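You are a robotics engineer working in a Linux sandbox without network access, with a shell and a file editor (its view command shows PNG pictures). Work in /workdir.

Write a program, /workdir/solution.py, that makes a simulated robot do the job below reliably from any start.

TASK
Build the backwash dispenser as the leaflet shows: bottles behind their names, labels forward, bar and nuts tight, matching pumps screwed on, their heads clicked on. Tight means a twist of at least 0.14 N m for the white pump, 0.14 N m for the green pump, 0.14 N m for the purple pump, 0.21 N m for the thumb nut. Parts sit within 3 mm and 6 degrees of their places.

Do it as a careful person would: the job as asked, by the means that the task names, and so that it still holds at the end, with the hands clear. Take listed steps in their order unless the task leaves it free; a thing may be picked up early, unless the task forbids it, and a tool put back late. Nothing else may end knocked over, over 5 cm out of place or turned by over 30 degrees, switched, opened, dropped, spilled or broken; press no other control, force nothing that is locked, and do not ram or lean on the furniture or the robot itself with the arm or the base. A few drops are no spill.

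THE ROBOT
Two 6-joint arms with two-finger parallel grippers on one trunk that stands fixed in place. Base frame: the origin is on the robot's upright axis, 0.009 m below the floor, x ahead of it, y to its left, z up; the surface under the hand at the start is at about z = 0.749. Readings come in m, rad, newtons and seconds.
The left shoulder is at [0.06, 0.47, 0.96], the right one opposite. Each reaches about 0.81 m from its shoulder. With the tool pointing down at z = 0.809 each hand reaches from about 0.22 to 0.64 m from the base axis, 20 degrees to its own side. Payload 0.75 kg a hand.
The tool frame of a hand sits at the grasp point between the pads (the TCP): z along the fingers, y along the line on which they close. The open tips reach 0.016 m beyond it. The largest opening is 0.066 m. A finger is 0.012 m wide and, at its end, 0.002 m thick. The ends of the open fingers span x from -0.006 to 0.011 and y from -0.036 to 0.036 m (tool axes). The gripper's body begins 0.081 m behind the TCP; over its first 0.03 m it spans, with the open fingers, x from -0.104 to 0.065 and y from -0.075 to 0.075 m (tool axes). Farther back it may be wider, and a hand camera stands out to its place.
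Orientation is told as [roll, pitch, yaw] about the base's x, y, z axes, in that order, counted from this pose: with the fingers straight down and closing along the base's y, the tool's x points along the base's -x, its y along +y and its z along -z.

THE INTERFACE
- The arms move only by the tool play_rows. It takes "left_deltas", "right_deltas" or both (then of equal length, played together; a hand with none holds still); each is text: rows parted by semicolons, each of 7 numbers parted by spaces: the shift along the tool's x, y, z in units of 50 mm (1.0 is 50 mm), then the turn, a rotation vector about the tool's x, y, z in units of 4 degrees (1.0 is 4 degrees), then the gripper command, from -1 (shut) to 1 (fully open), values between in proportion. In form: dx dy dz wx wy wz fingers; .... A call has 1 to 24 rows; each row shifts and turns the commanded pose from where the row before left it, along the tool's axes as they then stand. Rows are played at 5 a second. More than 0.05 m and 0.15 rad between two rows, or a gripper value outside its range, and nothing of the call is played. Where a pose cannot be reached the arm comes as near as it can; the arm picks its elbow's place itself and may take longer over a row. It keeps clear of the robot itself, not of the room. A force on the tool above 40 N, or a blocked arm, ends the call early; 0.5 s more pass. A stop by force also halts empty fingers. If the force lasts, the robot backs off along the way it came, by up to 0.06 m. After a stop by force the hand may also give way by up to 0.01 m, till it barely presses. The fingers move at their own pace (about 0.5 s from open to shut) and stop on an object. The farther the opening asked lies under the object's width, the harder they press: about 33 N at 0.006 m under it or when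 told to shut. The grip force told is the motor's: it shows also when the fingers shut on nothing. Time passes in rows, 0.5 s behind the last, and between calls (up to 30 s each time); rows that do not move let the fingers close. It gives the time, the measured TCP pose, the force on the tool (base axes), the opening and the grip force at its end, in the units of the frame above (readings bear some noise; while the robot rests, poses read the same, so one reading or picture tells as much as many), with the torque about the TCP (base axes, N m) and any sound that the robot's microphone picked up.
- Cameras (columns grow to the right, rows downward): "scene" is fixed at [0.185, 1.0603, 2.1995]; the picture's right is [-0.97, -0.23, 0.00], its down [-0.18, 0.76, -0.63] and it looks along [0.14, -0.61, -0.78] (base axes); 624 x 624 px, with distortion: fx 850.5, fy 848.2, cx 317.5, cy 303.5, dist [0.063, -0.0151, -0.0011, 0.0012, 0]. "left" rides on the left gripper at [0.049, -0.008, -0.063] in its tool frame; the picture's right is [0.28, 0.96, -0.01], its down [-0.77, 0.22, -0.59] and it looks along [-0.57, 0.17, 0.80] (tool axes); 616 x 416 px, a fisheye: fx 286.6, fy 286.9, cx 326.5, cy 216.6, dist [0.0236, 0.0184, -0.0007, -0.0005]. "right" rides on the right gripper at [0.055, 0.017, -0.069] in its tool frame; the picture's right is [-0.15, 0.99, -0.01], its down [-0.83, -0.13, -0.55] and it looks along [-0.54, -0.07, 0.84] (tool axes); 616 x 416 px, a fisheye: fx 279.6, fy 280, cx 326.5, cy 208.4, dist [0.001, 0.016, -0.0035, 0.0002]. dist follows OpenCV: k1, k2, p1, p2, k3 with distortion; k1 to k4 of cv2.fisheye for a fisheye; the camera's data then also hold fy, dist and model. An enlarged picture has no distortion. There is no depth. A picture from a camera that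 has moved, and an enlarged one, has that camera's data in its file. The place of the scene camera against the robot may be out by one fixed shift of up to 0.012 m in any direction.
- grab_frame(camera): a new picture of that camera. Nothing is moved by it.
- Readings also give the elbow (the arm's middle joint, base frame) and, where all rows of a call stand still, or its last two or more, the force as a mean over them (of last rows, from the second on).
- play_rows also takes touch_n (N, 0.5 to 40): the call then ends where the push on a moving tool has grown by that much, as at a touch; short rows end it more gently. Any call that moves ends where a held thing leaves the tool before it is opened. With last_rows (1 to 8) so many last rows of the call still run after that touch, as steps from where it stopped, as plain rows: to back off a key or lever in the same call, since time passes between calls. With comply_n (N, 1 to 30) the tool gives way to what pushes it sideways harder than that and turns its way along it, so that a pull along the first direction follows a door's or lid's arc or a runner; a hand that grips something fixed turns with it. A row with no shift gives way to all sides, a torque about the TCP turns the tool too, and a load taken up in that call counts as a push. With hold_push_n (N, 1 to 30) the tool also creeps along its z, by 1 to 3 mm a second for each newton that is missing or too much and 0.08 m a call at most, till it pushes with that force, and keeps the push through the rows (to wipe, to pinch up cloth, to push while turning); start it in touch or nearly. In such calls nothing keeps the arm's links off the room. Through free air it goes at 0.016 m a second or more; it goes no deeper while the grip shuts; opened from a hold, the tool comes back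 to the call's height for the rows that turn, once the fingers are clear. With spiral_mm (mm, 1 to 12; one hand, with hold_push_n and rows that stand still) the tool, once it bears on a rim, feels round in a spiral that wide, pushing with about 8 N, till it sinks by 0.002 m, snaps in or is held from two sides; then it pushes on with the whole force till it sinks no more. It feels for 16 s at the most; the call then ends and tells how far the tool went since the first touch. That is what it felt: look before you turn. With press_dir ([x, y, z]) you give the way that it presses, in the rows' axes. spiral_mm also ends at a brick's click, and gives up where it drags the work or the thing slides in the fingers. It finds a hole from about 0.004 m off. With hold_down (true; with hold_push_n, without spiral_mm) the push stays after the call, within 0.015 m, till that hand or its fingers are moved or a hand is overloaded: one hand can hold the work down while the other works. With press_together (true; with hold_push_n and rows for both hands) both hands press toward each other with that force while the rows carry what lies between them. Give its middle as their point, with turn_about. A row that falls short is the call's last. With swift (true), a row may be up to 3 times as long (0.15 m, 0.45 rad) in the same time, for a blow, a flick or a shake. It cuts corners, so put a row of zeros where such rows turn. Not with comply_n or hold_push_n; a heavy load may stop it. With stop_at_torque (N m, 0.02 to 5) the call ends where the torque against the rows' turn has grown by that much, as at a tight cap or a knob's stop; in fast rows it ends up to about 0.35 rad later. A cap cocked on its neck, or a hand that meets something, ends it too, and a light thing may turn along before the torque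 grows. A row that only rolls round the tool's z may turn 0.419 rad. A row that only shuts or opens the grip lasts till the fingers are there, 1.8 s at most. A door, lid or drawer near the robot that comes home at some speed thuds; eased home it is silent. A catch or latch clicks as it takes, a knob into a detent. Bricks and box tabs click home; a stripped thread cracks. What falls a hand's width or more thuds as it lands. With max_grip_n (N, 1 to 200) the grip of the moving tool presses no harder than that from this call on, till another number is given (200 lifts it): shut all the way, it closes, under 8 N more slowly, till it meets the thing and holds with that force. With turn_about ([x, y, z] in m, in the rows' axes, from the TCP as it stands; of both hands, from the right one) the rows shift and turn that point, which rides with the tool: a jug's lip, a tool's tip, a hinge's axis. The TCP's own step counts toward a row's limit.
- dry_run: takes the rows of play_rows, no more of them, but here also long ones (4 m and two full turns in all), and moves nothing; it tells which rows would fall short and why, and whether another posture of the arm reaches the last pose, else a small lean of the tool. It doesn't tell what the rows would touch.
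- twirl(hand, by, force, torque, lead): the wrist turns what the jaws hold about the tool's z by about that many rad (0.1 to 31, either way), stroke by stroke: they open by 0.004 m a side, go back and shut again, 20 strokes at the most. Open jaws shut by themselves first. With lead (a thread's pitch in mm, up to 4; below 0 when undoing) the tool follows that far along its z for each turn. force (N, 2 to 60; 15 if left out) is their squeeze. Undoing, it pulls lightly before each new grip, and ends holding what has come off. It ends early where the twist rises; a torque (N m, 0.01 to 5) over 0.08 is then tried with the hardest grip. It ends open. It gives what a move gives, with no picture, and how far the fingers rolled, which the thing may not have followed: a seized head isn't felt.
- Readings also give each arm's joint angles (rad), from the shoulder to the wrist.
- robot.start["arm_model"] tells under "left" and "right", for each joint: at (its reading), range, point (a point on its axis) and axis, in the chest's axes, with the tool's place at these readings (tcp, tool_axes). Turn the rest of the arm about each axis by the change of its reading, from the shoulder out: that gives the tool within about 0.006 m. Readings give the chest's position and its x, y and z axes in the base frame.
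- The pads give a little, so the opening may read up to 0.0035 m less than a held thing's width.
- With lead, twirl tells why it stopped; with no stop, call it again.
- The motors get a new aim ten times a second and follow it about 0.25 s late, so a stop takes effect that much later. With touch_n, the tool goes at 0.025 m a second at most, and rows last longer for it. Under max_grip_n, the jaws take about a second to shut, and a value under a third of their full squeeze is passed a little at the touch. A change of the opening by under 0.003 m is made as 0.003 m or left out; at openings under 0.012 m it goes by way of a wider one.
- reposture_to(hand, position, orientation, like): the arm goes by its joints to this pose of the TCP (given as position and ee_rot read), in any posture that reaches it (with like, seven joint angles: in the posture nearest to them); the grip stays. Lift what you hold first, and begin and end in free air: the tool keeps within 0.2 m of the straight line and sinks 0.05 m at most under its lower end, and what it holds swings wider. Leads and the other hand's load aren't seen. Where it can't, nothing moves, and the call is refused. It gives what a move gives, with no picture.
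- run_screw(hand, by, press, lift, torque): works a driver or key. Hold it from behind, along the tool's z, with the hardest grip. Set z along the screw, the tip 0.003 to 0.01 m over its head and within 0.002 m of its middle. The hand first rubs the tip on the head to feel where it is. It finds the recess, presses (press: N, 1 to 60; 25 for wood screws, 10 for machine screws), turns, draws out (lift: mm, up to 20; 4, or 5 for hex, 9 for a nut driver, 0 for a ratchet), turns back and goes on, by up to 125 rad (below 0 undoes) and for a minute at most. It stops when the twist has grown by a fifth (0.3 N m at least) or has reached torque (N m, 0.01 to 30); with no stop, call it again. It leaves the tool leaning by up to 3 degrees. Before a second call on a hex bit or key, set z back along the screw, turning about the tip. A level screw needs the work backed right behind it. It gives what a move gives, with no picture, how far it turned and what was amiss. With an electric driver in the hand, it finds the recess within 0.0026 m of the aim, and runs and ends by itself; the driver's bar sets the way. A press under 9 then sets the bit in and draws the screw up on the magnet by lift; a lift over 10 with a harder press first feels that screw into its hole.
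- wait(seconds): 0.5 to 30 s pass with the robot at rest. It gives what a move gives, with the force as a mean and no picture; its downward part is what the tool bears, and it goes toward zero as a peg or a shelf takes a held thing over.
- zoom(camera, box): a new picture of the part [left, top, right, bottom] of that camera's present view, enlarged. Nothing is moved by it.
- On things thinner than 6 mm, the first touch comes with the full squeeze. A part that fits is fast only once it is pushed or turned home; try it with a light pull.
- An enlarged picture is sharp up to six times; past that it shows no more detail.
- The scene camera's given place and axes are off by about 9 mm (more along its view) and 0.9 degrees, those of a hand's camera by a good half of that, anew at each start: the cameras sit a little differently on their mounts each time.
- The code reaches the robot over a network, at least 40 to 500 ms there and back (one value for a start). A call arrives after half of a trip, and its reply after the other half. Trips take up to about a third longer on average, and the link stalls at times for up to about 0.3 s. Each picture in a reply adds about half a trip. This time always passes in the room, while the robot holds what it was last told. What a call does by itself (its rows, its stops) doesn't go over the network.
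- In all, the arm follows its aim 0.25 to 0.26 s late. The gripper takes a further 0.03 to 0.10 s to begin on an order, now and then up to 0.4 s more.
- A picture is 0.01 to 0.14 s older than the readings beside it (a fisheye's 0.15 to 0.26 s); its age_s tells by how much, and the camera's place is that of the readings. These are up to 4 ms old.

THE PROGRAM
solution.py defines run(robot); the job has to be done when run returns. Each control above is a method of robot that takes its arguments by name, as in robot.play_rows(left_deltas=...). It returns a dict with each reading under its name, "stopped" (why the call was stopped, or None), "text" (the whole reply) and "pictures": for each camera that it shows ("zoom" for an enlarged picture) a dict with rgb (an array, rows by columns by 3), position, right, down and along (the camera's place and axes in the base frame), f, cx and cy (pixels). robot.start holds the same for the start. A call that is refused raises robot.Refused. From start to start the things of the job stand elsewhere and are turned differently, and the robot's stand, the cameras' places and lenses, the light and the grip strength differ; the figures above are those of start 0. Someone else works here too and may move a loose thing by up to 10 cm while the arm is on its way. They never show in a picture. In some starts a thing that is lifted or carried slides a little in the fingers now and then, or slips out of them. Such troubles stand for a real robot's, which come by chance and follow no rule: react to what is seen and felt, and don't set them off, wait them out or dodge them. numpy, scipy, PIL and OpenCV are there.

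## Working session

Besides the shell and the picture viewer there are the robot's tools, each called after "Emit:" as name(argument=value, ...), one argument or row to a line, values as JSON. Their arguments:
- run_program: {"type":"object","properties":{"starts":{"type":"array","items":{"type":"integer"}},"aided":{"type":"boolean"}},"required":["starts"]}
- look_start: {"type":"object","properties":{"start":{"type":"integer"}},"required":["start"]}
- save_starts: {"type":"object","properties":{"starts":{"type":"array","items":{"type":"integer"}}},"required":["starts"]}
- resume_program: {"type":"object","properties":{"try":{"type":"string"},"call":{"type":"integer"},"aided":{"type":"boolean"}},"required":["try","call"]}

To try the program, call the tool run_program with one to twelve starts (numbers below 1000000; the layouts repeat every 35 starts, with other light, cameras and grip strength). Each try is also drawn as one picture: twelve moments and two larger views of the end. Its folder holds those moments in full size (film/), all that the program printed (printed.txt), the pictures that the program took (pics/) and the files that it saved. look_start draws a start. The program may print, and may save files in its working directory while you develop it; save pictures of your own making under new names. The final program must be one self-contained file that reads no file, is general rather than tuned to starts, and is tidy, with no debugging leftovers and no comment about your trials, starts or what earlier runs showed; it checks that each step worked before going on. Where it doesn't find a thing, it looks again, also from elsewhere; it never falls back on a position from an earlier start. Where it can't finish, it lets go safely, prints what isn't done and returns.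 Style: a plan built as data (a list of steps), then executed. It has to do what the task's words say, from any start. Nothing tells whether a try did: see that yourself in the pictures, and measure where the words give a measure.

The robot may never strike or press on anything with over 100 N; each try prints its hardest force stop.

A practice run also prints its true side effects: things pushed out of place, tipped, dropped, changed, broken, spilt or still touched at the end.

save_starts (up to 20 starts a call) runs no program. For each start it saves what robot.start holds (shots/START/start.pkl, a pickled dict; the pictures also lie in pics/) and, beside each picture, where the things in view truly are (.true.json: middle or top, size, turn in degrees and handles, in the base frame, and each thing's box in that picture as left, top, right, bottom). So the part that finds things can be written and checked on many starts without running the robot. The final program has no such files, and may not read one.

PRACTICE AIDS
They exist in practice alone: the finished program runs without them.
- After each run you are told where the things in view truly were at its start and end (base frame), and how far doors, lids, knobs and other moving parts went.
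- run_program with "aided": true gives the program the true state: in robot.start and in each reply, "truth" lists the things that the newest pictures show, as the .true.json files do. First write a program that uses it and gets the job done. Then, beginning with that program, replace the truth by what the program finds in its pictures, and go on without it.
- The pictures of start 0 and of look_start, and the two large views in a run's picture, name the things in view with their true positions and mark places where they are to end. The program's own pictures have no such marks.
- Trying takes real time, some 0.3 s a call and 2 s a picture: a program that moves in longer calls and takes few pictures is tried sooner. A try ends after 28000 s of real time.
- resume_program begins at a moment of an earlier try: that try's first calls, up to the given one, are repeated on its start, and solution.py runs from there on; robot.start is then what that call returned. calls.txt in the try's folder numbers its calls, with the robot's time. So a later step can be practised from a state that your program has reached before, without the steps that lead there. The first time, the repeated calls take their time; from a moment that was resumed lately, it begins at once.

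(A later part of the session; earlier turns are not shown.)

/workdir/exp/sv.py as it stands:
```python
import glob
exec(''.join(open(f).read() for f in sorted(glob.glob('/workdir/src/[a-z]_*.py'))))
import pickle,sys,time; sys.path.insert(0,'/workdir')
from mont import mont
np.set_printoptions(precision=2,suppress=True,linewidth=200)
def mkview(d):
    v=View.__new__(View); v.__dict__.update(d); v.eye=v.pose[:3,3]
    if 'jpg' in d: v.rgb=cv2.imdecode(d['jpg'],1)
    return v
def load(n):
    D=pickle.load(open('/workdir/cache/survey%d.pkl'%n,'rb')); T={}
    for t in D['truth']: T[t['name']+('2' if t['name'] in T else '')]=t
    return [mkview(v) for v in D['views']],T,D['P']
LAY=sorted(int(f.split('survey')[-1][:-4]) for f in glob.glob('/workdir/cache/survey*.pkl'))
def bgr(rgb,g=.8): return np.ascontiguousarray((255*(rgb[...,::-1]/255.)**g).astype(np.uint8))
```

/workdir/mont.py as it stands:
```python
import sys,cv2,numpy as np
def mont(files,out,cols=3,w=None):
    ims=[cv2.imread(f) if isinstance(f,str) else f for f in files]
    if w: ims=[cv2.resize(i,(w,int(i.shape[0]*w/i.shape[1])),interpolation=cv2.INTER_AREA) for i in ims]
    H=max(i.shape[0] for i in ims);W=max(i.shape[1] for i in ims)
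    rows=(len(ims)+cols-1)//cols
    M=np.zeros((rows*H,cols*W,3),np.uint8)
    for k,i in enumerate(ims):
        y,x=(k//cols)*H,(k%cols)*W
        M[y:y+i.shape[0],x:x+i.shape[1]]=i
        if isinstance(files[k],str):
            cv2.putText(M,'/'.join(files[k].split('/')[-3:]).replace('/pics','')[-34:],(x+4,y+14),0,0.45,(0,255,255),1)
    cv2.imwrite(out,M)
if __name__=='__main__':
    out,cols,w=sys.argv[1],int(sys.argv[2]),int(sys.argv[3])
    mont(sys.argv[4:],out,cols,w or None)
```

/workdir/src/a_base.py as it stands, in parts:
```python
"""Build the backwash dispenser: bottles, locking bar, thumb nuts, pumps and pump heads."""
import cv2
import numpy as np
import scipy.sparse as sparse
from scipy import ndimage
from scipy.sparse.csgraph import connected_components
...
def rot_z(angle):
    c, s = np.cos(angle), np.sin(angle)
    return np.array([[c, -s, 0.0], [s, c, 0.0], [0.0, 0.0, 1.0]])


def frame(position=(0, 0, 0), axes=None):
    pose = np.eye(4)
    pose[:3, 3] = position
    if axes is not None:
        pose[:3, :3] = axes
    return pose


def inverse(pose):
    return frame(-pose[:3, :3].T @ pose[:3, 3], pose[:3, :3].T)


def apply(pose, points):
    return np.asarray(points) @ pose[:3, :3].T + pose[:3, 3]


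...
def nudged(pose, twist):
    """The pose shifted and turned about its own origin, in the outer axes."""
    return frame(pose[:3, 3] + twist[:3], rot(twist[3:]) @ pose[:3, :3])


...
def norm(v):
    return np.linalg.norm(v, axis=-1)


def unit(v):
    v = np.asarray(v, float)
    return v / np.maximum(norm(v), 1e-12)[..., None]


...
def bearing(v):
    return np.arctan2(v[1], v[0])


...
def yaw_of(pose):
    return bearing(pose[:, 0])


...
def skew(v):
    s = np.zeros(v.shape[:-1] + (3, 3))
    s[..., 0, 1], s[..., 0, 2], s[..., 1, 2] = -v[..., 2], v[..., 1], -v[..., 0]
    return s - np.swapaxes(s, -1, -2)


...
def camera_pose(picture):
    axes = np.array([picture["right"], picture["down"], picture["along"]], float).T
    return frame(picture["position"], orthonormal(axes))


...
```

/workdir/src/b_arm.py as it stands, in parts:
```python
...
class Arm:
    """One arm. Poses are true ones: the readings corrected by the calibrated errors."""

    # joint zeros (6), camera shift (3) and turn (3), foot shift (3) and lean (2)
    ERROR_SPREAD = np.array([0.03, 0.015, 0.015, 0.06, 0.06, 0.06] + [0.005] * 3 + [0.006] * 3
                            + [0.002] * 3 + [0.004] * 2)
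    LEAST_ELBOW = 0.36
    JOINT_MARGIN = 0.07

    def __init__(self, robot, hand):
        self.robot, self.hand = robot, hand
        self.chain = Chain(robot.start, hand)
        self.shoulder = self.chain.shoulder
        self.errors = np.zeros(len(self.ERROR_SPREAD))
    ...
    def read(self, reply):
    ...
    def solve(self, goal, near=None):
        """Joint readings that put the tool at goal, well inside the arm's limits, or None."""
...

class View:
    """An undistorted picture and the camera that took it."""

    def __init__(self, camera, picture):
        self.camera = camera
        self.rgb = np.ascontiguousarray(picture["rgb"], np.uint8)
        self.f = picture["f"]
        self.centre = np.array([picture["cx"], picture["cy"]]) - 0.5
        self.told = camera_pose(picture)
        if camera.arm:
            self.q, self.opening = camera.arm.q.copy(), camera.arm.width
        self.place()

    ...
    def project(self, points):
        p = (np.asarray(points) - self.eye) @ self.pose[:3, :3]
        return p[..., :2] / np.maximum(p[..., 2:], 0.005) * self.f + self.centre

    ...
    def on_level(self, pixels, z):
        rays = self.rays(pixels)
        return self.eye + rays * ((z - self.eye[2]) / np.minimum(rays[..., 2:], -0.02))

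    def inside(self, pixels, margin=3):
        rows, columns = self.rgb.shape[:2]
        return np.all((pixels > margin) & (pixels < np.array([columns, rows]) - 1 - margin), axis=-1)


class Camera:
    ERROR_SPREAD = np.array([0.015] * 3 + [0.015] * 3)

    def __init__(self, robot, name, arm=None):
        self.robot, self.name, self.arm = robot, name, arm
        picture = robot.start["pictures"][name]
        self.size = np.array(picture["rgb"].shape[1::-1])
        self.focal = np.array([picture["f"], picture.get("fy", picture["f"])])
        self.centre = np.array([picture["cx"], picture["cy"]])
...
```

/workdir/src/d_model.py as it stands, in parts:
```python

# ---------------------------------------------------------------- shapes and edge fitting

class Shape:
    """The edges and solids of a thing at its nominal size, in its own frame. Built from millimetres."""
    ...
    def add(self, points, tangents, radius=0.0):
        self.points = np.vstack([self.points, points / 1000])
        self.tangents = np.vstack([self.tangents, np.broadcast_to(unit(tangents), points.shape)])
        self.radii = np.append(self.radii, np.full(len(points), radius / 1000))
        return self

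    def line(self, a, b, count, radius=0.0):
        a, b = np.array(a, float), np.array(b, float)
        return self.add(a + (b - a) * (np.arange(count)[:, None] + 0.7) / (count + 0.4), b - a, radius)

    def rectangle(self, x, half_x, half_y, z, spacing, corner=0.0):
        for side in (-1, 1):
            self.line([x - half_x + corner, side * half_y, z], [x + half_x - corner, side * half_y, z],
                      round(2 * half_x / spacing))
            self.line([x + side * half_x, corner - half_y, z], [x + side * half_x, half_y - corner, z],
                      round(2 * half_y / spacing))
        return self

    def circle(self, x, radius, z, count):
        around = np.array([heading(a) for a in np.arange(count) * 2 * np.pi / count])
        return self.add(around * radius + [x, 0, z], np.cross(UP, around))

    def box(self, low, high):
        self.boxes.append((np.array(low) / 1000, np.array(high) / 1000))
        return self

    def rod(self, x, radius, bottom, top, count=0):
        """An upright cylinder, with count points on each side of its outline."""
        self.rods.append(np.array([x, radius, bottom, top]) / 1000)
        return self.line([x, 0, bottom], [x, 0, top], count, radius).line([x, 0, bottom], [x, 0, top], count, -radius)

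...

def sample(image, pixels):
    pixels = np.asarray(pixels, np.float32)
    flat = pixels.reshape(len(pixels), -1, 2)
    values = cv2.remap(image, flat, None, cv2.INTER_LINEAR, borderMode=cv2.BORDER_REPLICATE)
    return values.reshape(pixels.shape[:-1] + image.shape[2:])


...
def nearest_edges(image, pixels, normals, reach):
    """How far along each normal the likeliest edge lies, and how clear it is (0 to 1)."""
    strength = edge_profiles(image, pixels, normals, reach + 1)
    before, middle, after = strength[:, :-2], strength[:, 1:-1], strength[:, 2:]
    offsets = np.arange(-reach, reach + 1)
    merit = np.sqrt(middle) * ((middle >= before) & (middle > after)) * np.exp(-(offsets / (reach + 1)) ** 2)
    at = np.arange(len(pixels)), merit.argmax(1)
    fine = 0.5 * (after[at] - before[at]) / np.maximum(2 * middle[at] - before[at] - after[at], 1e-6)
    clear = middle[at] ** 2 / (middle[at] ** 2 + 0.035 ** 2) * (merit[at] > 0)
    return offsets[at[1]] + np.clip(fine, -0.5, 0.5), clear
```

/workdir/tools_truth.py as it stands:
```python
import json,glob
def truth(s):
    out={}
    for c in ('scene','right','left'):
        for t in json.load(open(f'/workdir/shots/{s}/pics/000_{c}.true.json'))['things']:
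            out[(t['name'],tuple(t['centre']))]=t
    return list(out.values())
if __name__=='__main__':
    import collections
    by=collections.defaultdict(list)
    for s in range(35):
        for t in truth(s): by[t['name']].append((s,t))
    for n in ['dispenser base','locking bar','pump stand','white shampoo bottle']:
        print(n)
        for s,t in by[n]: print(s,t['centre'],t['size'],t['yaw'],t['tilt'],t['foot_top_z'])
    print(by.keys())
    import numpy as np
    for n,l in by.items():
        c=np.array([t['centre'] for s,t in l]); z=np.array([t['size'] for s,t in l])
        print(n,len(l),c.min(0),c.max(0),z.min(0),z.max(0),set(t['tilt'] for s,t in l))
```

View /workdir/v/a.png

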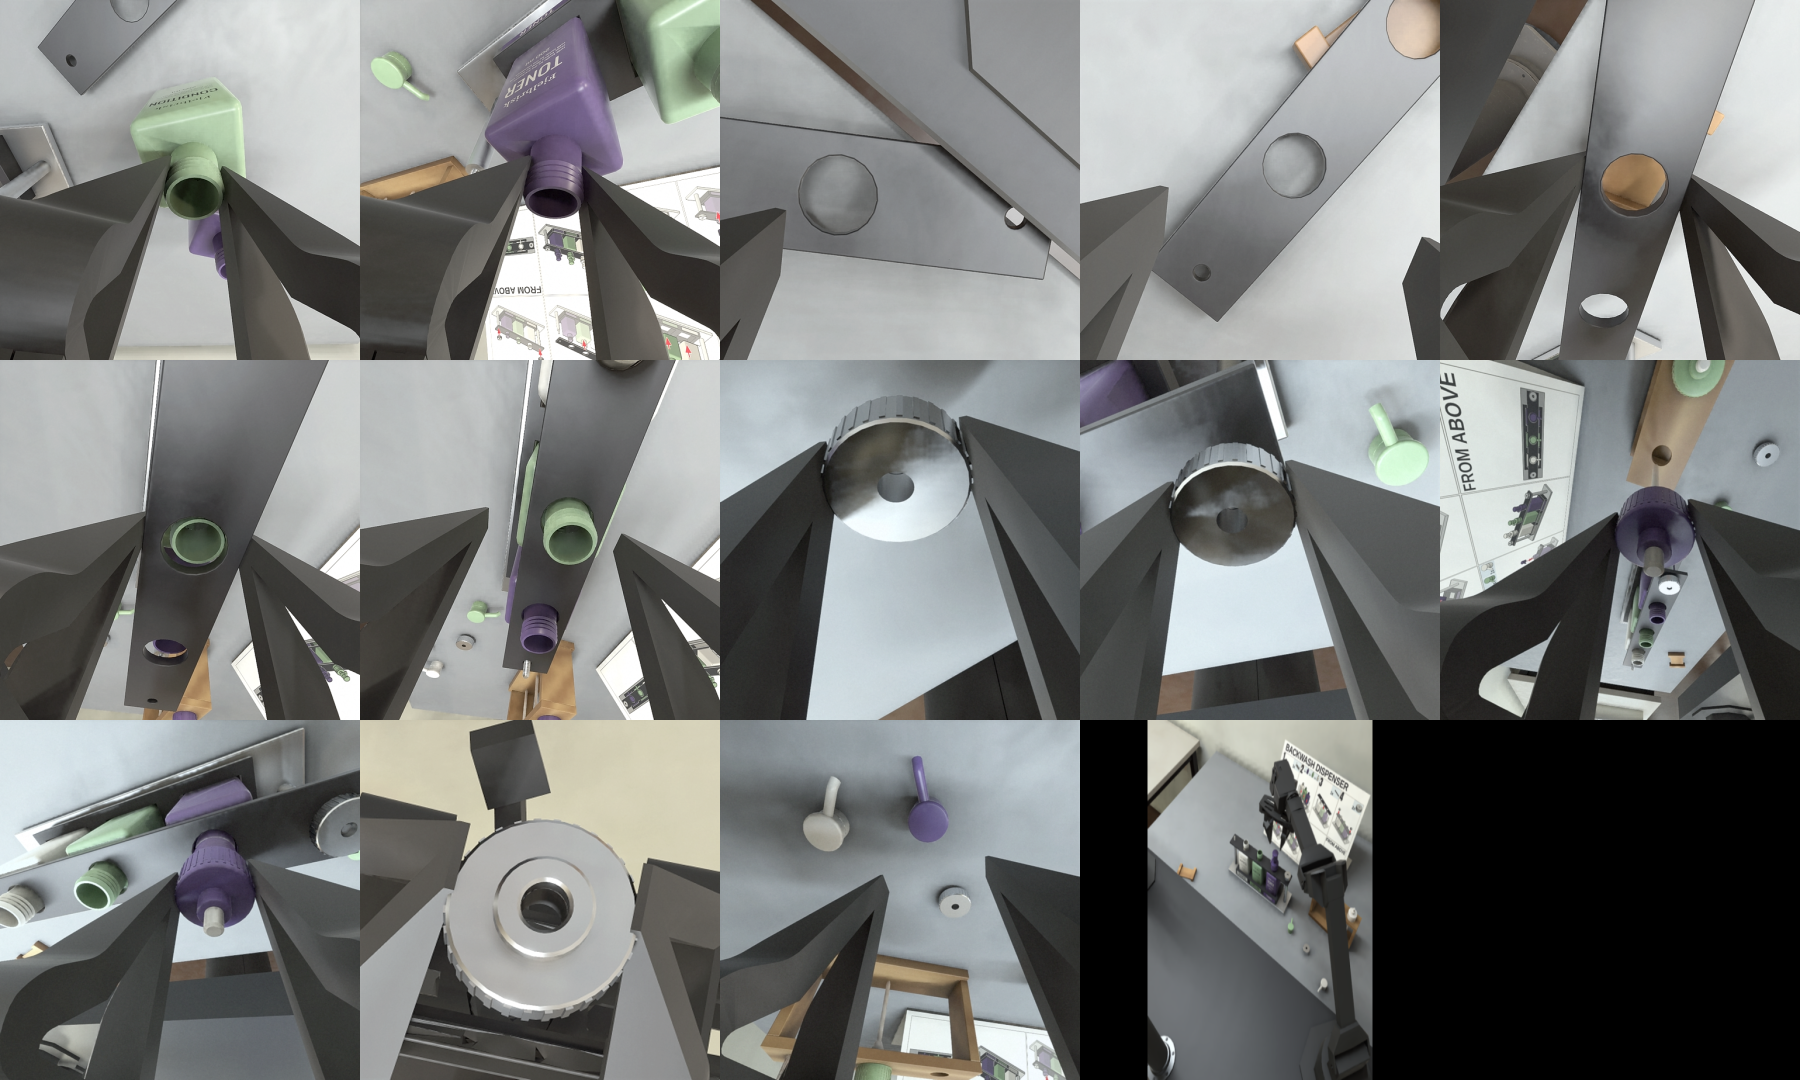

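```bash
cd /workdir; python3 - <<'EOF'
s=open('src/d_model.py').read()
s=s[:s.index('def sample(')]
s=s.replace('shapes and edge fitting','shapes')
s+='''PITCH, POST, FLOOR, BAR_SEAT, STUD_TOP = 75.0, 138.0, 12.0, 103.0, 121.0  # on the base, in millimetres


def base_shape():
    shape = Shape().rectangle(0, 111.7, 35.6, 30.3, 7).box([-111.7, -35.6, 0], [111.7, 35.6, 30.3])
    shape.rectangle(0, 154, 41, 10, 14).box([-155, -42, 0], [155, 42, 10])
    for slot in (-1, 0, 1):
        shape.rectangle(slot * PITCH, 26.7, 26.7, 30.3, 7)
    for x in (-POST, POST):
        shape.rod(x, 7, 10, BAR_SEAT, 10).rod(x, 2.7, BAR_SEAT, STUD_TOP, 5).circle(x, 2.4, STUD_TOP, 8)
    return shape


def bottle_shape():
    shape = Shape().box([-25, -25, 0], [25, 25, 88]).rod(0, 11.7, 96, 118, 5)
    shape.rectangle(0, 25.3, 25.3, 88, 7, 5).rectangle(0, 25.5, 25.5, 1, 7, 5)
    for x, y in itertools.product((-22, 22), repeat=2):
        shape.line([x, y, 3], [x, y, 85], 10, 4).line([x, y, 3], [x, y, 85], 10, -4)
    return shape.circle(0, 9.3, 118, 20).circle(0, 10.6, 118, 20)


def bar_shape():
    shape = Shape().rectangle(0, 152, 21, 6, 8).box([-152, -21, 0], [152, 21, 6])
    for slot in (-1, 0, 1):
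        shape.circle(slot * PITCH, 13.3, 6, 24)
    return shape.circle(-POST, 3.7, 6, 8).circle(POST, 3.7, 6, 8)


def nut_shape():
    return Shape().rod(0, 13.4, 2.5, 13, 3).circle(0, 12.7, 13.7, 32).circle(0, 13.2, 2.5, 16).circle(0, 3.3, 13.7, 14)


def pump_shape():
    shape = Shape().rod(0, 16, 0, 16.5, 5).circle(0, 15.8, 0, 24).circle(0, 15.3, 17.1, 30)
    shape.rod(0, 6.25, 17.1, 25.7, 3).circle(0, 6.25, 25.7, 12)
    return shape.rod(0, 3.4, 25.7, 34.2, 5).circle(0, 3.2, 34.2, 12).circle(0, 3.4, 25.7, 12)


def head_shape():
    shape = Shape().rod(0, 12.5, 16, 21).circle(0, 12.4, 20, 30).rod(0, 10.7, 0, 16, 4).circle(0, 10.7, 0, 20)
    for side in (-1, 1):
        shape.line([3 * side, -14, 15], [3 * side, -31, 15], 7)
    return shape.box([-2.5, -34, 10], [2.5, -10, 15])


def stand_shape():
    return Shape().rectangle(0, 95, 25, 100, 7).box([-95, -25, 0], [95, 25, 100]).box([-95, -30, 0], [95, 30, 8])


# shape, turn after which its edges look the same (0: round), height of its foot over the table where it waits (mm)
Kind = namedtuple("Kind", "shape period waits_at")
KINDS = {
    "base": Kind(base_shape(), np.pi, 0),
    "bottle": Kind(bottle_shape(), np.pi / 2, 0),
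    "bar": Kind(bar_shape(), np.pi, 12),
    "nut": Kind(nut_shape(), 0, 0),
    "pump": Kind(pump_shape(), 0, 100),
    "head": Kind(head_shape(), 2 * np.pi, 0),
    "stand": Kind(stand_shape(), np.pi, 0),
}


class Thing:
    def __init__(self, kind, pose, size, shape=None):
        self.kind, self.pose, self.size = kind, pose, size
        self.shape = shape or KINDS[kind].shape
        self.colour = None

    def __str__(self):
        return f"{self.colour} {self.kind}" if self.colour else self.kind

    def at(self, x, y, z):
        """The frame at a place on the thing, given in millimetres of its nominal size."""
        return self.pose @ frame(np.array([x, y, z]) * self.size / 1000)

    def outer(self, points):
        return apply(self.pose, np.asarray(points) * self.size)

    def inner(self, points):
        return apply(inverse(self.pose), points) / self.size

    def hides(self, points, eye):
        return self.shape.hides(self.inner(points), self.inner(eye), -0.0006)

    def distance(self, points):
        return self.shape.distance(self.inner(points)) * self.size
'''
open('src/d_model.py','w').write(s)
s=open('src/a_base.py').read()
s=s.replace('import cv2\n','import itertools\nfrom collections import namedtuple\nfrom functools import cached_property\n\nimport cv2\n').replace('from scipy import ndimage','from scipy import fft, ndimage')
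open('src/a_base.py','w').write(s)
s=open('src/b_arm.py').read()
a=s.index('    def inside(self'); b=s.index('class Camera')
s=s[:a]+'''    @cached_property
    def log(self):
        return np.log(cv2.GaussianBlur(self.rgb.astype(np.float32), (0, 0), 0.8) + 20)

    @cached_property
    def free(self):
        """1 where the picture shows the room, 0 on the camera's own fingers and at the border."""
        free = np.pad(np.ones(np.array(self.rgb.shape[:2]) - 8, np.uint8), 4)
        for side in (-1, 1) if self.tool is not None else ():
            corners = (FINGER + [0, self.opening / 2, 0]) * [1, side, 1]
            cv2.fillConvexPoly(free, cv2.convexHull(self.project(apply(self.tool, corners)).astype(np.int32)), 0)
        return free

    def sees(self, points, things=()):
        seen = (sample(self.free, self.project(points)) > 0) & ((points - self.eye) @ self.pose[:3, 2] > 0.02)
        for thing in things:
            if seen.any():
                seen[seen] = ~thing.hides(points[seen], self.eye)
        return seen


'''+s[b:]
s=s.replace('''        self.told = camera_pose(picture)
        if camera.arm:''','''        self.told, self.tool = camera_pose(picture), None
        if camera.arm:''')
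s=s.replace('''class View:''','''# the corners of one finger in the tool's frame, y counted from its pad
FINGER = np.array([[-4, 0, 17], [10, 0, 17], [-4, 3, 17], [10, 3, 17],
                   [-28, 0, -50], [31, 0, -50], [-28, 27, -50], [31, 27, -50]]) / 1000


def sample(image, pixels):
    pixels = np.asarray(pixels, np.float32)
    flat = np.clip(pixels.reshape(len(pixels), -1, 2), -10, 2000)
    values = cv2.remap(image, flat, None, cv2.INTER_LINEAR, borderMode=cv2.BORDER_REPLICATE)
    return values.reshape(pixels.shape[:-1] + image.shape[2:])


class View:''')
open('src/b_arm.py','w').write(s)
EOF
cat > src/e_fit.py <<'EOF'


# ---------------------------------------------------------------- fitting shapes to pictures

FAINT = 0.02  # the step in log brightness per pixel that counts as half an edge
DRAWS = np.random.default_rng(0).standard_normal((1500, 7))
DRAWS[0] = 0


def outline(thing, view, others):
    """The thing's visible edge points: pixels, normals, and how its shift, turn and size move them across the edge."""
    local = thing.shape.edges(thing.inner(view.eye))
    points = thing.outer(local)
    seen = view.sees(points, [thing, *others])
    points = points[seen]
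    pixels = view.project(points)
    along = unit(view.project(thing.outer(local + 1e-4 * thing.shape.tangents)[seen]) - pixels)
    normals = along[:, ::-1] * [1, -1]
    depth = (points - view.eye) @ view.pose[:3, 2]
    slope = np.c_[normals * view.f, -np.sum(normals * (pixels - view.centre), 1)] @ view.pose[:3, :3].T / depth[:, None]
    lever = points - thing.pose[:3, 3]
    return pixels, normals, np.c_[slope, np.cross(lever, slope), np.sum(lever * slope, 1)]


def edge_profiles(view, pixels, normals, reach):
    """The strength of edges that run square to each normal, at whole pixels from -reach to reach."""
    offsets = np.arange(-reach - 1, reach + 2)
    grid = pixels[:, None, None] + normals[:, None, None] * offsets[:, None, None] \
        + (normals[:, ::-1] * [1, -1])[:, None, None] * np.array([-1, 1])[:, None]
    values = sample(view.log, grid)
    middle = values[:, :, 0] + values[:, :, 1]
    across, along = norm(middle[:, 2:] - middle[:, :-2]) / 4, norm(values[:, 1:-1, 0] - values[:, 1:-1, 1]) / 2
    return np.maximum(across - along, 0)


def nearest_edges(view, pixels, normals, reach):
    """How far along each normal the likeliest edge lies, and how clear it is (0 to 1)."""
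    strength = edge_profiles(view, pixels, normals, reach + 1)
    before, middle, after = strength[:, :-2], strength[:, 1:-1], strength[:, 2:]
    offsets = np.arange(-reach, reach + 1)
    merit = np.sqrt(middle) * ((middle >= before) & (middle > after)) * np.exp(-(offsets / (reach + 1)) ** 2)
    at = np.arange(len(pixels)), merit.argmax(1)
    fine = 0.5 * (after[at] - before[at]) / np.maximum(2 * middle[at] - before[at] - after[at], 1e-6)
    clear = middle[at] ** 2 / (middle[at] ** 2 + FAINT ** 2) * (merit[at] > 0)
    return offsets[at[1]] + np.clip(fine, -0.5, 0.5), clear


def leeway(across, height, yaw=0.0, tilt=0.0, size=0.0):
    return np.diag([across, across, height, tilt, tilt, yaw, size])


def fit(thing, views, spread, others=()):
    """Move the thing, within about spread, to where its edges lie on those in the views.

    Gives the share of its visible edges that the views bear out.
    """
    pose, size = thing.pose, thing.size
    others = [other for other in others if other is not thing and norm(other.pose[:3, 3] - pose[:3, 3]) < 0.3]

    def outlines(amounts):
        change = spread @ amounts
        thing.pose, thing.size = nudged(pose, change[:6]), size * (1 + change[6])
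        found = [(view, *outline(thing, view, others)) for view in views]
        return [entry for entry in found if len(entry[1]) >= 12]

    amounts = np.zeros(7)
    found = outlines(amounts)
    views = [entry[0] for entry in found]
    if not views:
        return 0.0
    every = sum(len(entry[1]) for entry in found) // 300 + 1
    effect = np.vstack([entry[3][::every] for entry in found]) @ spread
    doubt = np.median(norm(effect))
    reach = int(np.clip(4 * doubt, 6, 80))
    profiles = np.vstack([edge_profiles(v, pixels[::every], normals[::every], reach) for v, pixels, normals, _ in found])
    profiles = profiles / (profiles + 2 * FAINT)
    for breadth in (1.2, 0.5, 0.2):
        merit = ndimage.gaussian_filter1d(profiles, max(0.2 * breadth * doubt, 0.5), axis=1)
        trials = amounts + breadth * DRAWS
        columns = np.clip(trials @ effect.T + reach + 0.5, 0, 2 * reach).astype(int)
        amounts = trials[np.argmax(merit[np.arange(len(merit)), columns].mean(1) - 0.001 * np.sum(trials ** 2, 1))]
    support = 0.0
    for width in (0.0012, 0.0008, 0.0006, 0.0005, 0.0005):
        normal, pull, borne, expected = np.eye(7), -amounts, 0.0, 1e-9
        for view, pixels, normals, effect in outlines(amounts):
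            detail = np.median(norm(effect[:, :3]))
            offset, clear = nearest_edges(view, pixels, normals, 2 + int(width * detail))
            noise = 0.5 + 0.25 * width * detail
            weight = clear / (1 + (offset / noise) ** 2) / (1.5 * noise) ** 2
            effect = effect @ spread
            normal, pull = normal + effect.T * weight @ effect, pull + effect.T @ (weight * offset)
            borne += detail * np.sum(clear * np.exp(-(offset / (2 * noise)) ** 2))
            expected += detail * len(clear)
        amounts, support = amounts + np.linalg.solve(normal, pull), borne / expected
    outlines(amounts)
    return support


class Overhead:
    """The edges of several views, laid over one another on level planes. They agree where an edge has that height."""

    CELL = 0.002
    CORNER = np.array([0.1, -0.72])
    CELLS = (384, 720)

    def __init__(self, views):
        self.views, self.spectra = views, {}
        self.places = self.CORNER + self.CELL * np.stack(np.indices(self.CELLS), -1)

    def flat(self, view, z):
        """The view's picture on the plane at height z, and how much it counts in each cell."""
        to_camera = view.pose[:3, :3].T @ np.c_[[0, self.CELL, 0], [self.CELL, 0, 0], [*self.CORNER, z] - view.eye]
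        warp = np.array([[view.f, 0, view.centre[0]], [0, view.f, view.centre[1]], [0, 0, 1]]) @ to_camera
        image, free = (cv2.warpPerspective(image, warp, self.CELLS[::-1], flags=cv2.WARP_INVERSE_MAP | cv2.INTER_LINEAR,
                                           borderMode=cv2.BORDER_REPLICATE) for image in (view.log, view.free))
        way = np.insert(self.places[4::8, 4::8], 2, z, axis=-1) - view.eye
        detail = np.clip(0.001 * view.f * -way[..., 2] / norm(way) ** 2, 0, 1) * (way @ view.pose[:3, 2] > 0.02)
        return image, free * cv2.resize(np.float32(detail ** 2), self.CELLS[::-1])

    def edges(self, z):
        """For each cell a complex number: its size is the edge's clearness, its angle twice the edge's direction."""
        total, weights = np.zeros(self.CELLS, np.complex64), 0.3
        for view in self.views:
            image, weight = self.flat(view, z)
            gx, gy = (cv2.Sobel(image, -1, *order, scale=1 / 8) for order in ((0, 1), (1, 0)))
            xx, yy, xy = (cv2.transform(product, np.ones((1, 3))) for product in (gx * gx, gy * gy, gx * gy))
            share = weight / (xx + yy + (2 * FAINT) ** 2)
            total.real += (yy - xx) * share
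            total.imag -= 2 * xy * share
            weights = weights + weight
        return total / weights

    def candidates(self, kind, foot, size, count):
        """The likeliest upright poses of a kind of thing whose foot is at that height."""
        shape, period = KINDS[kind].shape, KINDS[kind].period
        on_top = (np.abs(shape.tangents[:, 2]) < 0.1) & (shape.points[:, 2] > 0.004)
        heights, counts = np.unique(shape.points[on_top, 2], return_counts=True)
        heights = heights[counts > 0.4 * counts.max()]
        for height in heights:
            z = round(foot + height * size, 3)
            if z not in self.spectra:
                self.spectra[z] = fft.fft2(self.edges(z))
        radius = norm(shape.points[np.isin(shape.points[:, 2], heights), :2]).max()
        best, best_yaw = np.zeros(self.CELLS, np.float32), np.zeros(self.CELLS)
        for yaw in np.arange(0, period + 1e-6, 0.005 / radius):
            spectrum = 0
            for height in heights:
                level = on_top & (shape.points[:, 2] == height)
                cells = np.round(shape.points[level] @ rot_z(yaw).T * size / self.CELL).astype(int)
                stencil = np.zeros(self.CELLS, np.complex64)
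                np.add.at(stencil, tuple(cells.T[:2]), (shape.tangents[level] @ rot_z(yaw).T @ [1, 1j, 0]) ** 2)
                spectrum = spectrum + self.spectra[round(foot + height * size, 3)] * fft.fft2(stencil).conj()
            score = fft.ifft2(spectrum).real
            best_yaw[score > best] = yaw
            best = np.maximum(best, score)
        peaks = sorted(zip(*np.nonzero((best == ndimage.maximum_filter(best, 13)) & (best > 0.2 * best.max()))),
                       key=lambda cell: -best[cell])
        return [frame([*self.places[cell], foot], rot_z(best_yaw[cell])) for cell in peaks[:count]]
EOF
cat >> exp/sv.py <<'EOF'
def tthings(T):
    s=T['dispenser base']['size'][0]/.310; out={}
    for n,t in T.items():
        k='head' if 'head' in n else 'stand' if 'stand' in n else None if 'rest' in n or 'leaflet' in n else [k for k in KINDS if k in n][0]
        if not k: continue
        P=frame(t['centre'][:2]+[t['foot_top_z'][0]],rot_z(np.radians(t['yaw'])))
        if k=='head': P=P@frame([0,.0112*s,0])
        if k=='pump': P[2,3]=t['foot_top_z'][1]-.0342*s
        out[n]=Thing(k,P,s)
    return out
def overlay(v,things,crop=None,size=400):
    im=bgr(v.rgb); im[v.free==0]//=2; im[v.free==0,1]+=40
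    pts=np.vstack([outline(t,v,[o for o in things if o is not t])[0] for t in things]); o=np.zeros(2); k=size/im.shape[0]
    if crop is not None:
        p=v.project(crop.outer(crop.shape.points)); h=(p.max(0)-p.min(0)).max()*.6; o=(p.max(0)+p.min(0))/2-h; k=size/2/h
    im=cv2.warpAffine(im,np.array([[k,0,-o[0]*k],[0,k,-o[1]*k]]),(size,size),flags=cv2.INTER_CUBIC)
    for x in (pts-o)*k: cv2.circle(im,tuple((x*16).astype(int)),18,(0,0,255),-1,cv2.LINE_AA,4)
    return im
EOF
cat > /tmp/a.py <<'EOF'
exec(open('exp/sv.py').read())
for n in LAY:
    V,T,P=load(n); TT=tthings(T); b=TT['dispenser base']; z=b.pose[2,3]; s=b.size
    t0=time.time(); O=Overhead(V[-14:]); line=[]
    for k in KINDS:
        c=O.candidates(k,.74,1,12) if k=='base' else O.candidates(k,z+KINDS[k].waits_at*s/1e3,s,30)
        r=[]
        for t in TT.values():
            if t.kind==k:
                d=[norm(p[:2,3]-t.pose[:2,3]) for p in c]; i=np.argmin(d); r.append('%d(%.0f)'%(i,d[i]*1e3))
        line.append(k+' '+' '.join(r))
    print(n,' | '.join(line),'%.0fs'%(time.time()-t0))
EOF
python3 /tmp/a.py
```

```text
0 base 0(4) | bottle 1(3) 0(3) 2(4) | bar 0(2) | nut 1(4) 0(3) | pump 1(3) 2(4) 0(3) | head 0(5) 1(4) 2(3) | stand 0(3) 2s
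1 base 0(1) | bottle 2(4) 1(1) 0(1) | bar 0(3) | nut 1(0) 0(1) | pump 0(0) 1(1) 2(0) | head 0(1) 2(3) 1(1) | stand 0(0) 2s
2 base 0(14) | bottle 0(4) 2(4) 1(4) | bar 0(3) | nut 1(5) 0(4) | pump 0(4) 1(4) 3(4) | head 0(5) 1(4) 2(3) | stand 0(4) 2s
3 base 0(8) | bottle 1(1) 2(3) 0(2) | bar 0(0) | nut 0(2) 1(1) | pump 1(1) 0(2) 2(3) | head 0(2) 2(1) 1(2) | stand 0(1) 2s
4 base 0(7) | bottle 1(6) 2(7) 0(4) | bar 0(3) | nut 1(1) 0(1) | pump 3(6) 4(7) 2(5) | head 0(3) 1(4) 2(5) | stand 0(5) 2s
5 base 0(10) | bottle 1(8) 2(6) 0(6) | bar 0(5) | nut 9(5) 0(5) | pump 1(5) 3(6) 0(4) | head 0(5) 2(6) 1(6) | stand 0(6) 2s
6 base 0(8) | bottle 2(3) 1(4) 0(3) | bar 0(2) | nut 1(4) 0(4) | pump 4(4) 1(5) 0(4) | head 0(4) 1(5) 2(5) | stand 0(5) 2s
8 base 0(8) | bottle 2(10) 1(9) 0(7) | bar 0(9) | nut 0(4) 1(6) | pump 1(5) 3(5) 0(5) | head 0(5) 2(4) 1(3) | stand 0(5) 2s
9 base 0(11) | bottle 1(8) 2(9) 0(7) | bar 0(7) | nut 0(7) 1(5) | pump 3(4) 5(10) 7(4) | head 0(9) 2(4) 1(6) | stand 0(12) 2s
10 base 0(11) | bottle 2(1) 0(3) 1(3) | bar 0(3) | nut 0(3) 1(2) | pump 0(3) 2(1) 1(2) | head 0(3) 2(1) 1(1) | stand 0(3) 2s
12 base 0(9) | bottle 1(10) 2(10) 0(10) | bar 0(9) | nut 0(8) 1(8) | pump 0(8) 2(8) 1(9) | head 0(10) 2(9) 1(9) | stand 0(10) 2s
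13 base 0(3) | bottle 2(8) 1(7) 0(7) | bar 0(5) | nut 0(7) 1(6) | pump 0(8) 1(6) 2(8) | head 0(7) 1(6) 2(8) | stand 0(8) 2s
```

```bash
cd /workdir; cat > /tmp/a.py <<'EOF'
exec(open('exp/sv.py').read())
np.set_printoptions(precision=1)
for n in LAY:
    V,T,P=load(n); TT=tthings(T); b=TT['dispenser base']; z=b.pose[2,3]; s=b.size
    t0=time.time(); A=[];B=[];S=[]
    for nm,t in TT.items():
        A.append(t.pose[:3,3].copy())
        for k in (1,.3): sup=fit(t,V[-14:],leeway(.005*k,.005*k,.03*k if KINDS[t.kind].period else 0,0,.02*(t.kind=='base')),TT.values())
        B.append(t.pose[:3,3]); S.append('%s%.0f'%(t.kind[:2],sup*100))
    A=np.array(A);B=np.array(B); c=np.array([.45,0,.75]); D=B-A
    J=np.vstack([np.c_[np.eye(3),-skew(a-c),a-c] for a in A]); w=np.ones(len(J))
    for i in range(5): x=np.linalg.lstsq(J*w[:,None],D.ravel()*w,rcond=None)[0]; r=D.ravel()-J@x; w=1/np.hypot(1,r*1e3)
    print(n,x*1e3,'res %.1f max %.1f %s'%(r.std()*1e3,abs(r).max()*1e3,S[abs(r).argmax()//3]),'s %.3f'%(b.size/s),*S,'%.0fs'%(time.time()-t0))
    if n==1:
        th=list(TT.values()); mont([overlay(V[i],th,size=560) for i in(-14,-13,-11,-10,-6,-2)],'v/a.png',3)
EOF
python3 /tmp/a.py
```

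```text
0 [-2.9 -0.  -1.2  1.7  8.  -0.7  0.5] res 0.6 max 1.7 st57 s 1.005 ba77 bo64 bo62 bo61 ba84 pu60 he78 pu65 he69 pu73 he77 nu73 nu71 st57 1s
1 [ 0.1  0.3 -0.3 -2.5  6.  -2.9 -0.2] res 0.5 max 1.6 ba73 s 0.996 ba73 bo53 bo60 bo50 ba84 pu63 he78 pu66 he63 pu71 he71 nu69 nu75 st62 1s
2 [ 3.1  0.9  1.1 -0.8  0.5  0.3 -0.4] res 0.4 max 1.0 st57 s 1.000 ba74 bo55 bo51 bo45 ba78 pu61 he78 pu62 he72 pu71 he64 nu74 nu70 st57 1s
3 [-1.1 -1.4  1.   0.5  1.4 -3.9 -1.4] res 0.6 max 1.4 ba77 s 0.998 ba77 bo56 bo51 bo51 ba85 pu62 he73 pu58 he70 pu71 he72 nu72 nu71 st47 1s
4 [-0.   3.1  0.8  0.3  3.6 11.3 -1.7] res 0.5 max 1.5 ba76 s 1.000 ba76 bo57 bo61 bo55 ba78 pu62 he77 pu64 he72 pu69 he73 nu72 nu81 st73 1s
5 [-5.3  0.5  0.2  0.4  8.9 -0.2 -2.3] res 1.3 max 5.1 ba76 s 0.996 ba61 bo58 bo57 bo54 ba76 pu64 he75 pu66 he71 pu70 he76 nu60 nu73 st63 1s
6 [ -1.1  -3.2  -2.4   3.4  20.1 -11.3  -0.6] res 0.9 max 4.2 ba83 s 0.998 ba68 bo59 bo55 bo50 ba83 pu58 he69 pu61 he73 pu63 he77 nu73 nu66 st62 1s
8 [ 4.8 -3.2  1.3  0.8  1.7 -9.6 -2. ] res 0.8 max 3.9 st61 s 1.001 ba75 bo59 bo56 bo49 ba73 pu65 he73 pu65 he73 pu74 he85 nu75 nu67 st61 1s
9 [-1.5  3.8 -3.2  2.1 14.6  8.3 -2.4] res 0.5 max 1.4 nu73 s 1.000 ba69 bo58 bo52 bo51 ba75 pu56 he76 pu60 he72 pu64 he80 nu73 nu74 st67 1s
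10 [ 0.5 -0.5 -1.8 -0.1  5.4  2.5 -0.6] res 0.4 max 1.3 st64 s 1.001 ba80 bo60 bo63 bo61 ba88 pu60 he75 pu63 he62 pu73 he74 nu75 nu72 st64 1s
12 [-9.6  1.1  1.1 -0.8  1.5  0.6 -1.5] res 0.4 max 1.3 ba73 s 0.998 ba73 bo60 bo50 bo53 ba75 pu57 he62 pu61 he72 pu69 he75 nu68 nu66 st58 1s
13 [ -3.   -4.   -0.1  -1.2   3.7 -11.2  -0.6] res 0.7 max 2.2 st65 s 0.999 ba74 bo58 bo56 bo54 ba87 pu61 he73 pu60 he62 pu65 he73 nu68 nu68 st65 1s
```

View /workdir/v/a.png

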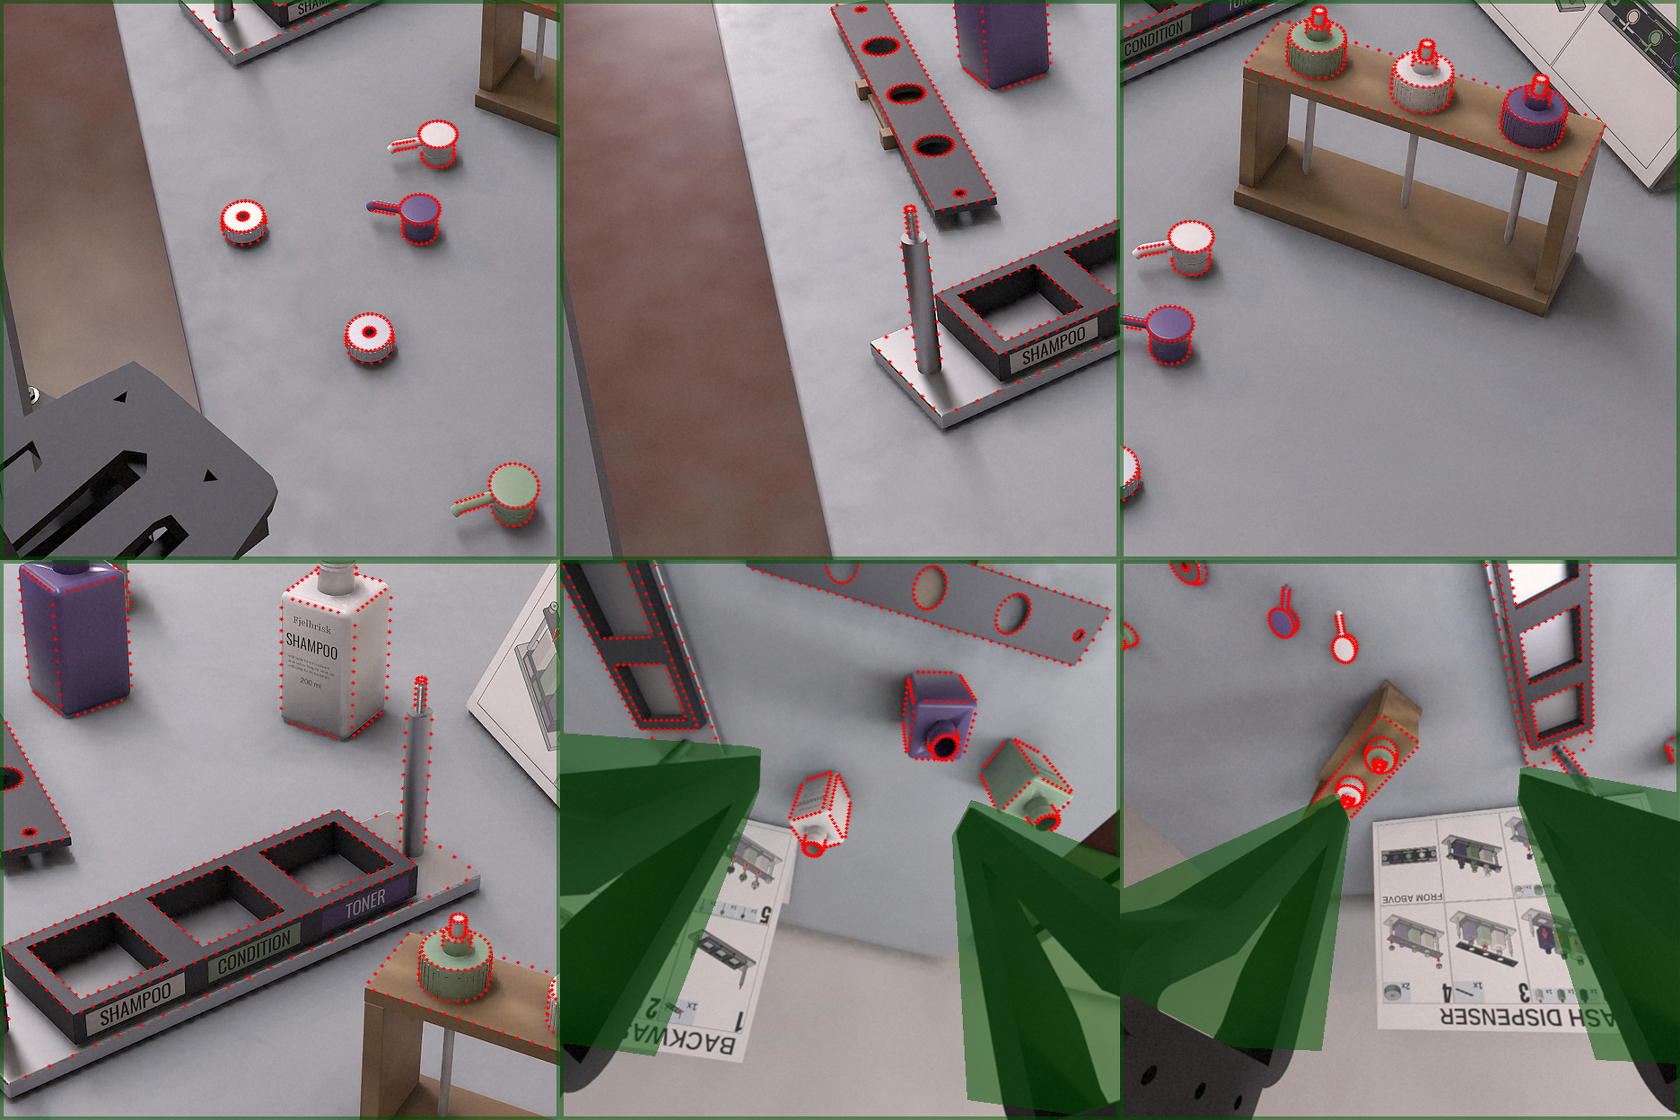

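```bash
cd /workdir; cat > /tmp/b.py <<'EOF'
import pickle,glob,numpy as np
np.set_printoptions(precision=1,suppress=True,linewidth=200)
for n in(0,4,5,6,8,9,12,13):
    D=pickle.load(open(f'cache/survey{n}.pkl','rb'))
    for h in('left','right'): print(n,h[0],D['errors'][h]*1e3)
for n in (0,4,6,12):
    S=pickle.load(open(f'shots/{n}/start.pkl','rb')); print(S['chest position'],S['chest axes'],S['arm_model']['left']['point'][:2],S['arm_model']['right']['point'][:2])
EOF
python3 /tmp/b.py; ls exp
```

```text
0 l [ 28.4   1.8   2.1 -84.    4.6  -5.    1.3  -2.4  -1.2  -3.2   0.3  -0.6  -0.2  -2.5  -0.4   6.8  -0. ]
0 r [ 22.1  -4.2  15.4 -69.6  -8.5  23.    0.2   3.5  -1.   -1.9  12.    0.2   0.1   2.7   0.5  -5.8  -1. ]
4 l [-11.3  -5.3   9.9   5.4  13.5 -59.   -5.4  -0.4   8.3  -2.8  -8.    0.7   0.3  -0.7   0.6   0.5  -0.5]
4 r [ 23.3  -5.1  -0.3 -29.5 -28.3 -20.2   3.9  -5.    0.6   1.7  13.8  -0.2  -0.1   0.5  -0.7  -2.9   2.2]
5 l [ -5.9   2.5   4.3  17.1  20.1 -16.5  -2.2   3.6   7.9  -1.7  -4.    0.4   0.2   0.3   0.3   0.6  -2.5]
5 r [-12.9   0.4  -2.4  47.2  22.8 -39.    3.7   2.5  -4.8  -4.2  -5.2  -1.1  -0.   -0.6  -0.2   0.7   3.4]
6 l [ 26.    5.9   0.  -56.9 -26.5  24.   -0.1  -2.4   1.2  -4.1   1.8  -0.4  -0.8  -2.1  -0.2   3.9  -0.4]
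6 r [ -0.    4.8   8.8 -33.    8.8 -22.7  -6.3   1.8   9.1  -3.6   6.7   0.8   0.4   2.3   0.2  -4.2  -1.1]
8 l [ 25.6  -2.8  -9.4 -51.5 -38.  -26.8   2.6   4.6   1.4  -8.2  -1.6   1.3  -0.2  -2.3  -0.7   5.7   2.5]
8 r [ -7.    1.2   1.3 -11.4  -1.9  16.3  -5.8  -2.5   1.7   1.    2.6   0.5   0.    2.4   0.9  -2.3  -3.7]
9 l [-16.    6.1   2.5  27.   14.5  -1.5   4.3  -1.3  -0.3   6.6   3.8  -0.1   0.2   1.1  -0.5   0.8   0.4]
9 r [ -9.6   9.    2.4  56.2 -23.4 -25.    1.   -0.5  -4.3  -3.4   3.   -0.3  -0.1  -0.8   0.6   1.1  -0.9]
12 l [  5.8  -2.4   0.8  -7.8  48.2  56.5   7.4  -2.8  -3.8 -10.9   4.6  -0.3   0.    1.7  -0.4   3.1  -0.5]
12 r [-11.8  -6.1   7.1  52.8  37.  -57.3   3.6   5.1 -11.3   3.9   0.   -1.2  -0.   -1.7   0.4  -1.1   0.6]
13 l [ 19.    8.6  -5.4 -30.5  -8.4  39.2  -0.5   5.9   3.5   4.3   0.2  -0.8  -0.4  -1.7   0.4   3.2  -4.3]
13 r [  7.9  -9.7   8.3 -50.6  32.5   4.   -6.8  -3.8   0.3  -3.4   4.6   0.8   0.5   1.5  -0.3  -5.    4.5]
[-0.0001, -0.0002, 0.96] [[1.0, 0.0, 0.0], [0.0, 1.0, 0.0], [0.0, 0.0, 1.0]] [[0.06, 0.47, -0.048], [0.06, 0.47, 0.0]] [[0.06, -0.47, -0.0481], [0.06, -0.47, 0.0]]
[0.0001, -0.0001, 0.9598] [[1.0, 0.0001, 0.0], [-0.0001, 1.0, 0.0], [0.0, 0.0, 1.0]] [[0.06, 0.47, -0.048], [0.06, 0.47, 0.0]] [[0.06, -0.47, -0.0481], [0.06, -0.47, 0.0]]
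[-0.0002, -0.0001, 0.96] [[1.0, 0.0, 0.0], [0.0, 1.0, 0.0], [0.0, 0.0, 1.0]] [[0.06, 0.47, -0.048], [0.06, 0.47, 0.0]] [[0.06, -0.47, -0.0481], [0.06, -0.47, 0.0]]
[0.0001, -0.0, 0.96] [[1.0, 0.0, 0.0], [0.0, 1.0, 0.0], [0.0, 0.0, 1.0]] [[0.06, 0.47, -0.0481], [0.06, 0.47, 0.0]] [[0.06, -0.47, -0.048], [0.06, -0.47, 0.0]]
common.py
fit.py
fit2.py
layouts.py
sfm.py
shapefit.py
sv.py
```

```bash
cd /workdir; python3 - <<'EOF'
s=open('src/b_arm.py').read()
a=s.index('FINGER = '); b=s.index('def sample')
s=s[:a]+'''FINGER = np.array([[-3, 0, 16.5], [9, 0, 16.5], [-3, 3, 16.5], [9, 3, 16.5], [-3, 0, 4], [9, 0, 4],
                   [-31, 6, -62], [31, 6, -50], [-31, 27, -80], [31, 24, -50], [-31, 8, -80]]) / 1000


'''+s[b:]
s=s.replace('+ [0.002] * 3 + [0.004] * 2)','+ [0.004] * 3 + [0.008] * 2)')
open('src/b_arm.py','w').write(s)
s=open('src/d_model.py').read()
s=s.replace('rectangle(0, 95, 25, 100, 7).box([-95, -25, 0], [95, 25, 100])','rectangle(0, 95, 22, 100, 7).box([-95, -22, 0], [95, 22, 100])')
open('src/d_model.py','w').write(s)
EOF
cat > /tmp/a.py <<'EOF'
exec(open('exp/sv.py').read())
out,P,E,T=pickle.load(open('runs/008_start7/geo.pkl','rb')); V=[mkview(v) for n,v in out]; s=1.0225
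for v in V: v.opening=.066
ims=[]
def go(k,x,y,z,yaw,vs,show):
    t=Thing(k,frame(np.array([x,y,z])/1e3,rot_z(np.radians(yaw))),s)
    for r in(1,.3): sup=fit(t,vs,leeway(.004*r,.003*r,.05*r if KINDS[k].period else 0))
    print(k,t.pose[:3,3]*1e3,np.degrees(yaw_of(t.pose)),sup)
    for i in show: ims.append(overlay(vs[i],[t],None if k in('base','bar') else t,450))
go('base',420,29,736,-90,[V[i] for i in(5,29,0,1,2,3,6,9,10,11,27,28,31,32,33,35,36)],[0,1])
go('bottle',386,329,736,-81,V[12:15],[1])
go('pump',463,-324,838,0,V[38:42],[0,2])
c=V[46].on_level(np.array([[260,460],[345,130]]),.757)
go('head',c[0,0]*1e3,c[0,1]*1e3,736,np.degrees(bearing(c[1]-c[0]))+90,V[46:49],[0,1,2])
go('nut',327,-268,736,0,V[49:52],[0,1])
W=[mkview(v) for n,v in pickle.load(open('runs/012_start7/geo.pkl','rb'))]
from tools_truth import truth
b=[t for t in truth(7) if t['name']=='locking bar'][0]
go('bar',b['centre'][0]*1e3,b['centre'][1]*1e3,b['foot_top_z'][0]*1e3,b['yaw'],W[6:12],[4,3])
mont(ims,'v/a.png',4)
EOF
python3 /tmp/a.py
```

```text
base [421.46  28.59 735.83] -89.97579139185159 0.668680587474508
bottle [387.13 329.26 735.48] -80.17514406750564 0.6434260905912065
pump [ 464.25 -325.28  837.19] 0.0 0.513123546522143
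head [ 256.77 -299.94  734.52] -72.48416879140788 0.60034195650912
nut [ 328.31 -268.48  736.97] 0.0 0.5623021507934337
bar [255.67 357.43 747.41] -58.20387030296501 0.7133274301159435
```

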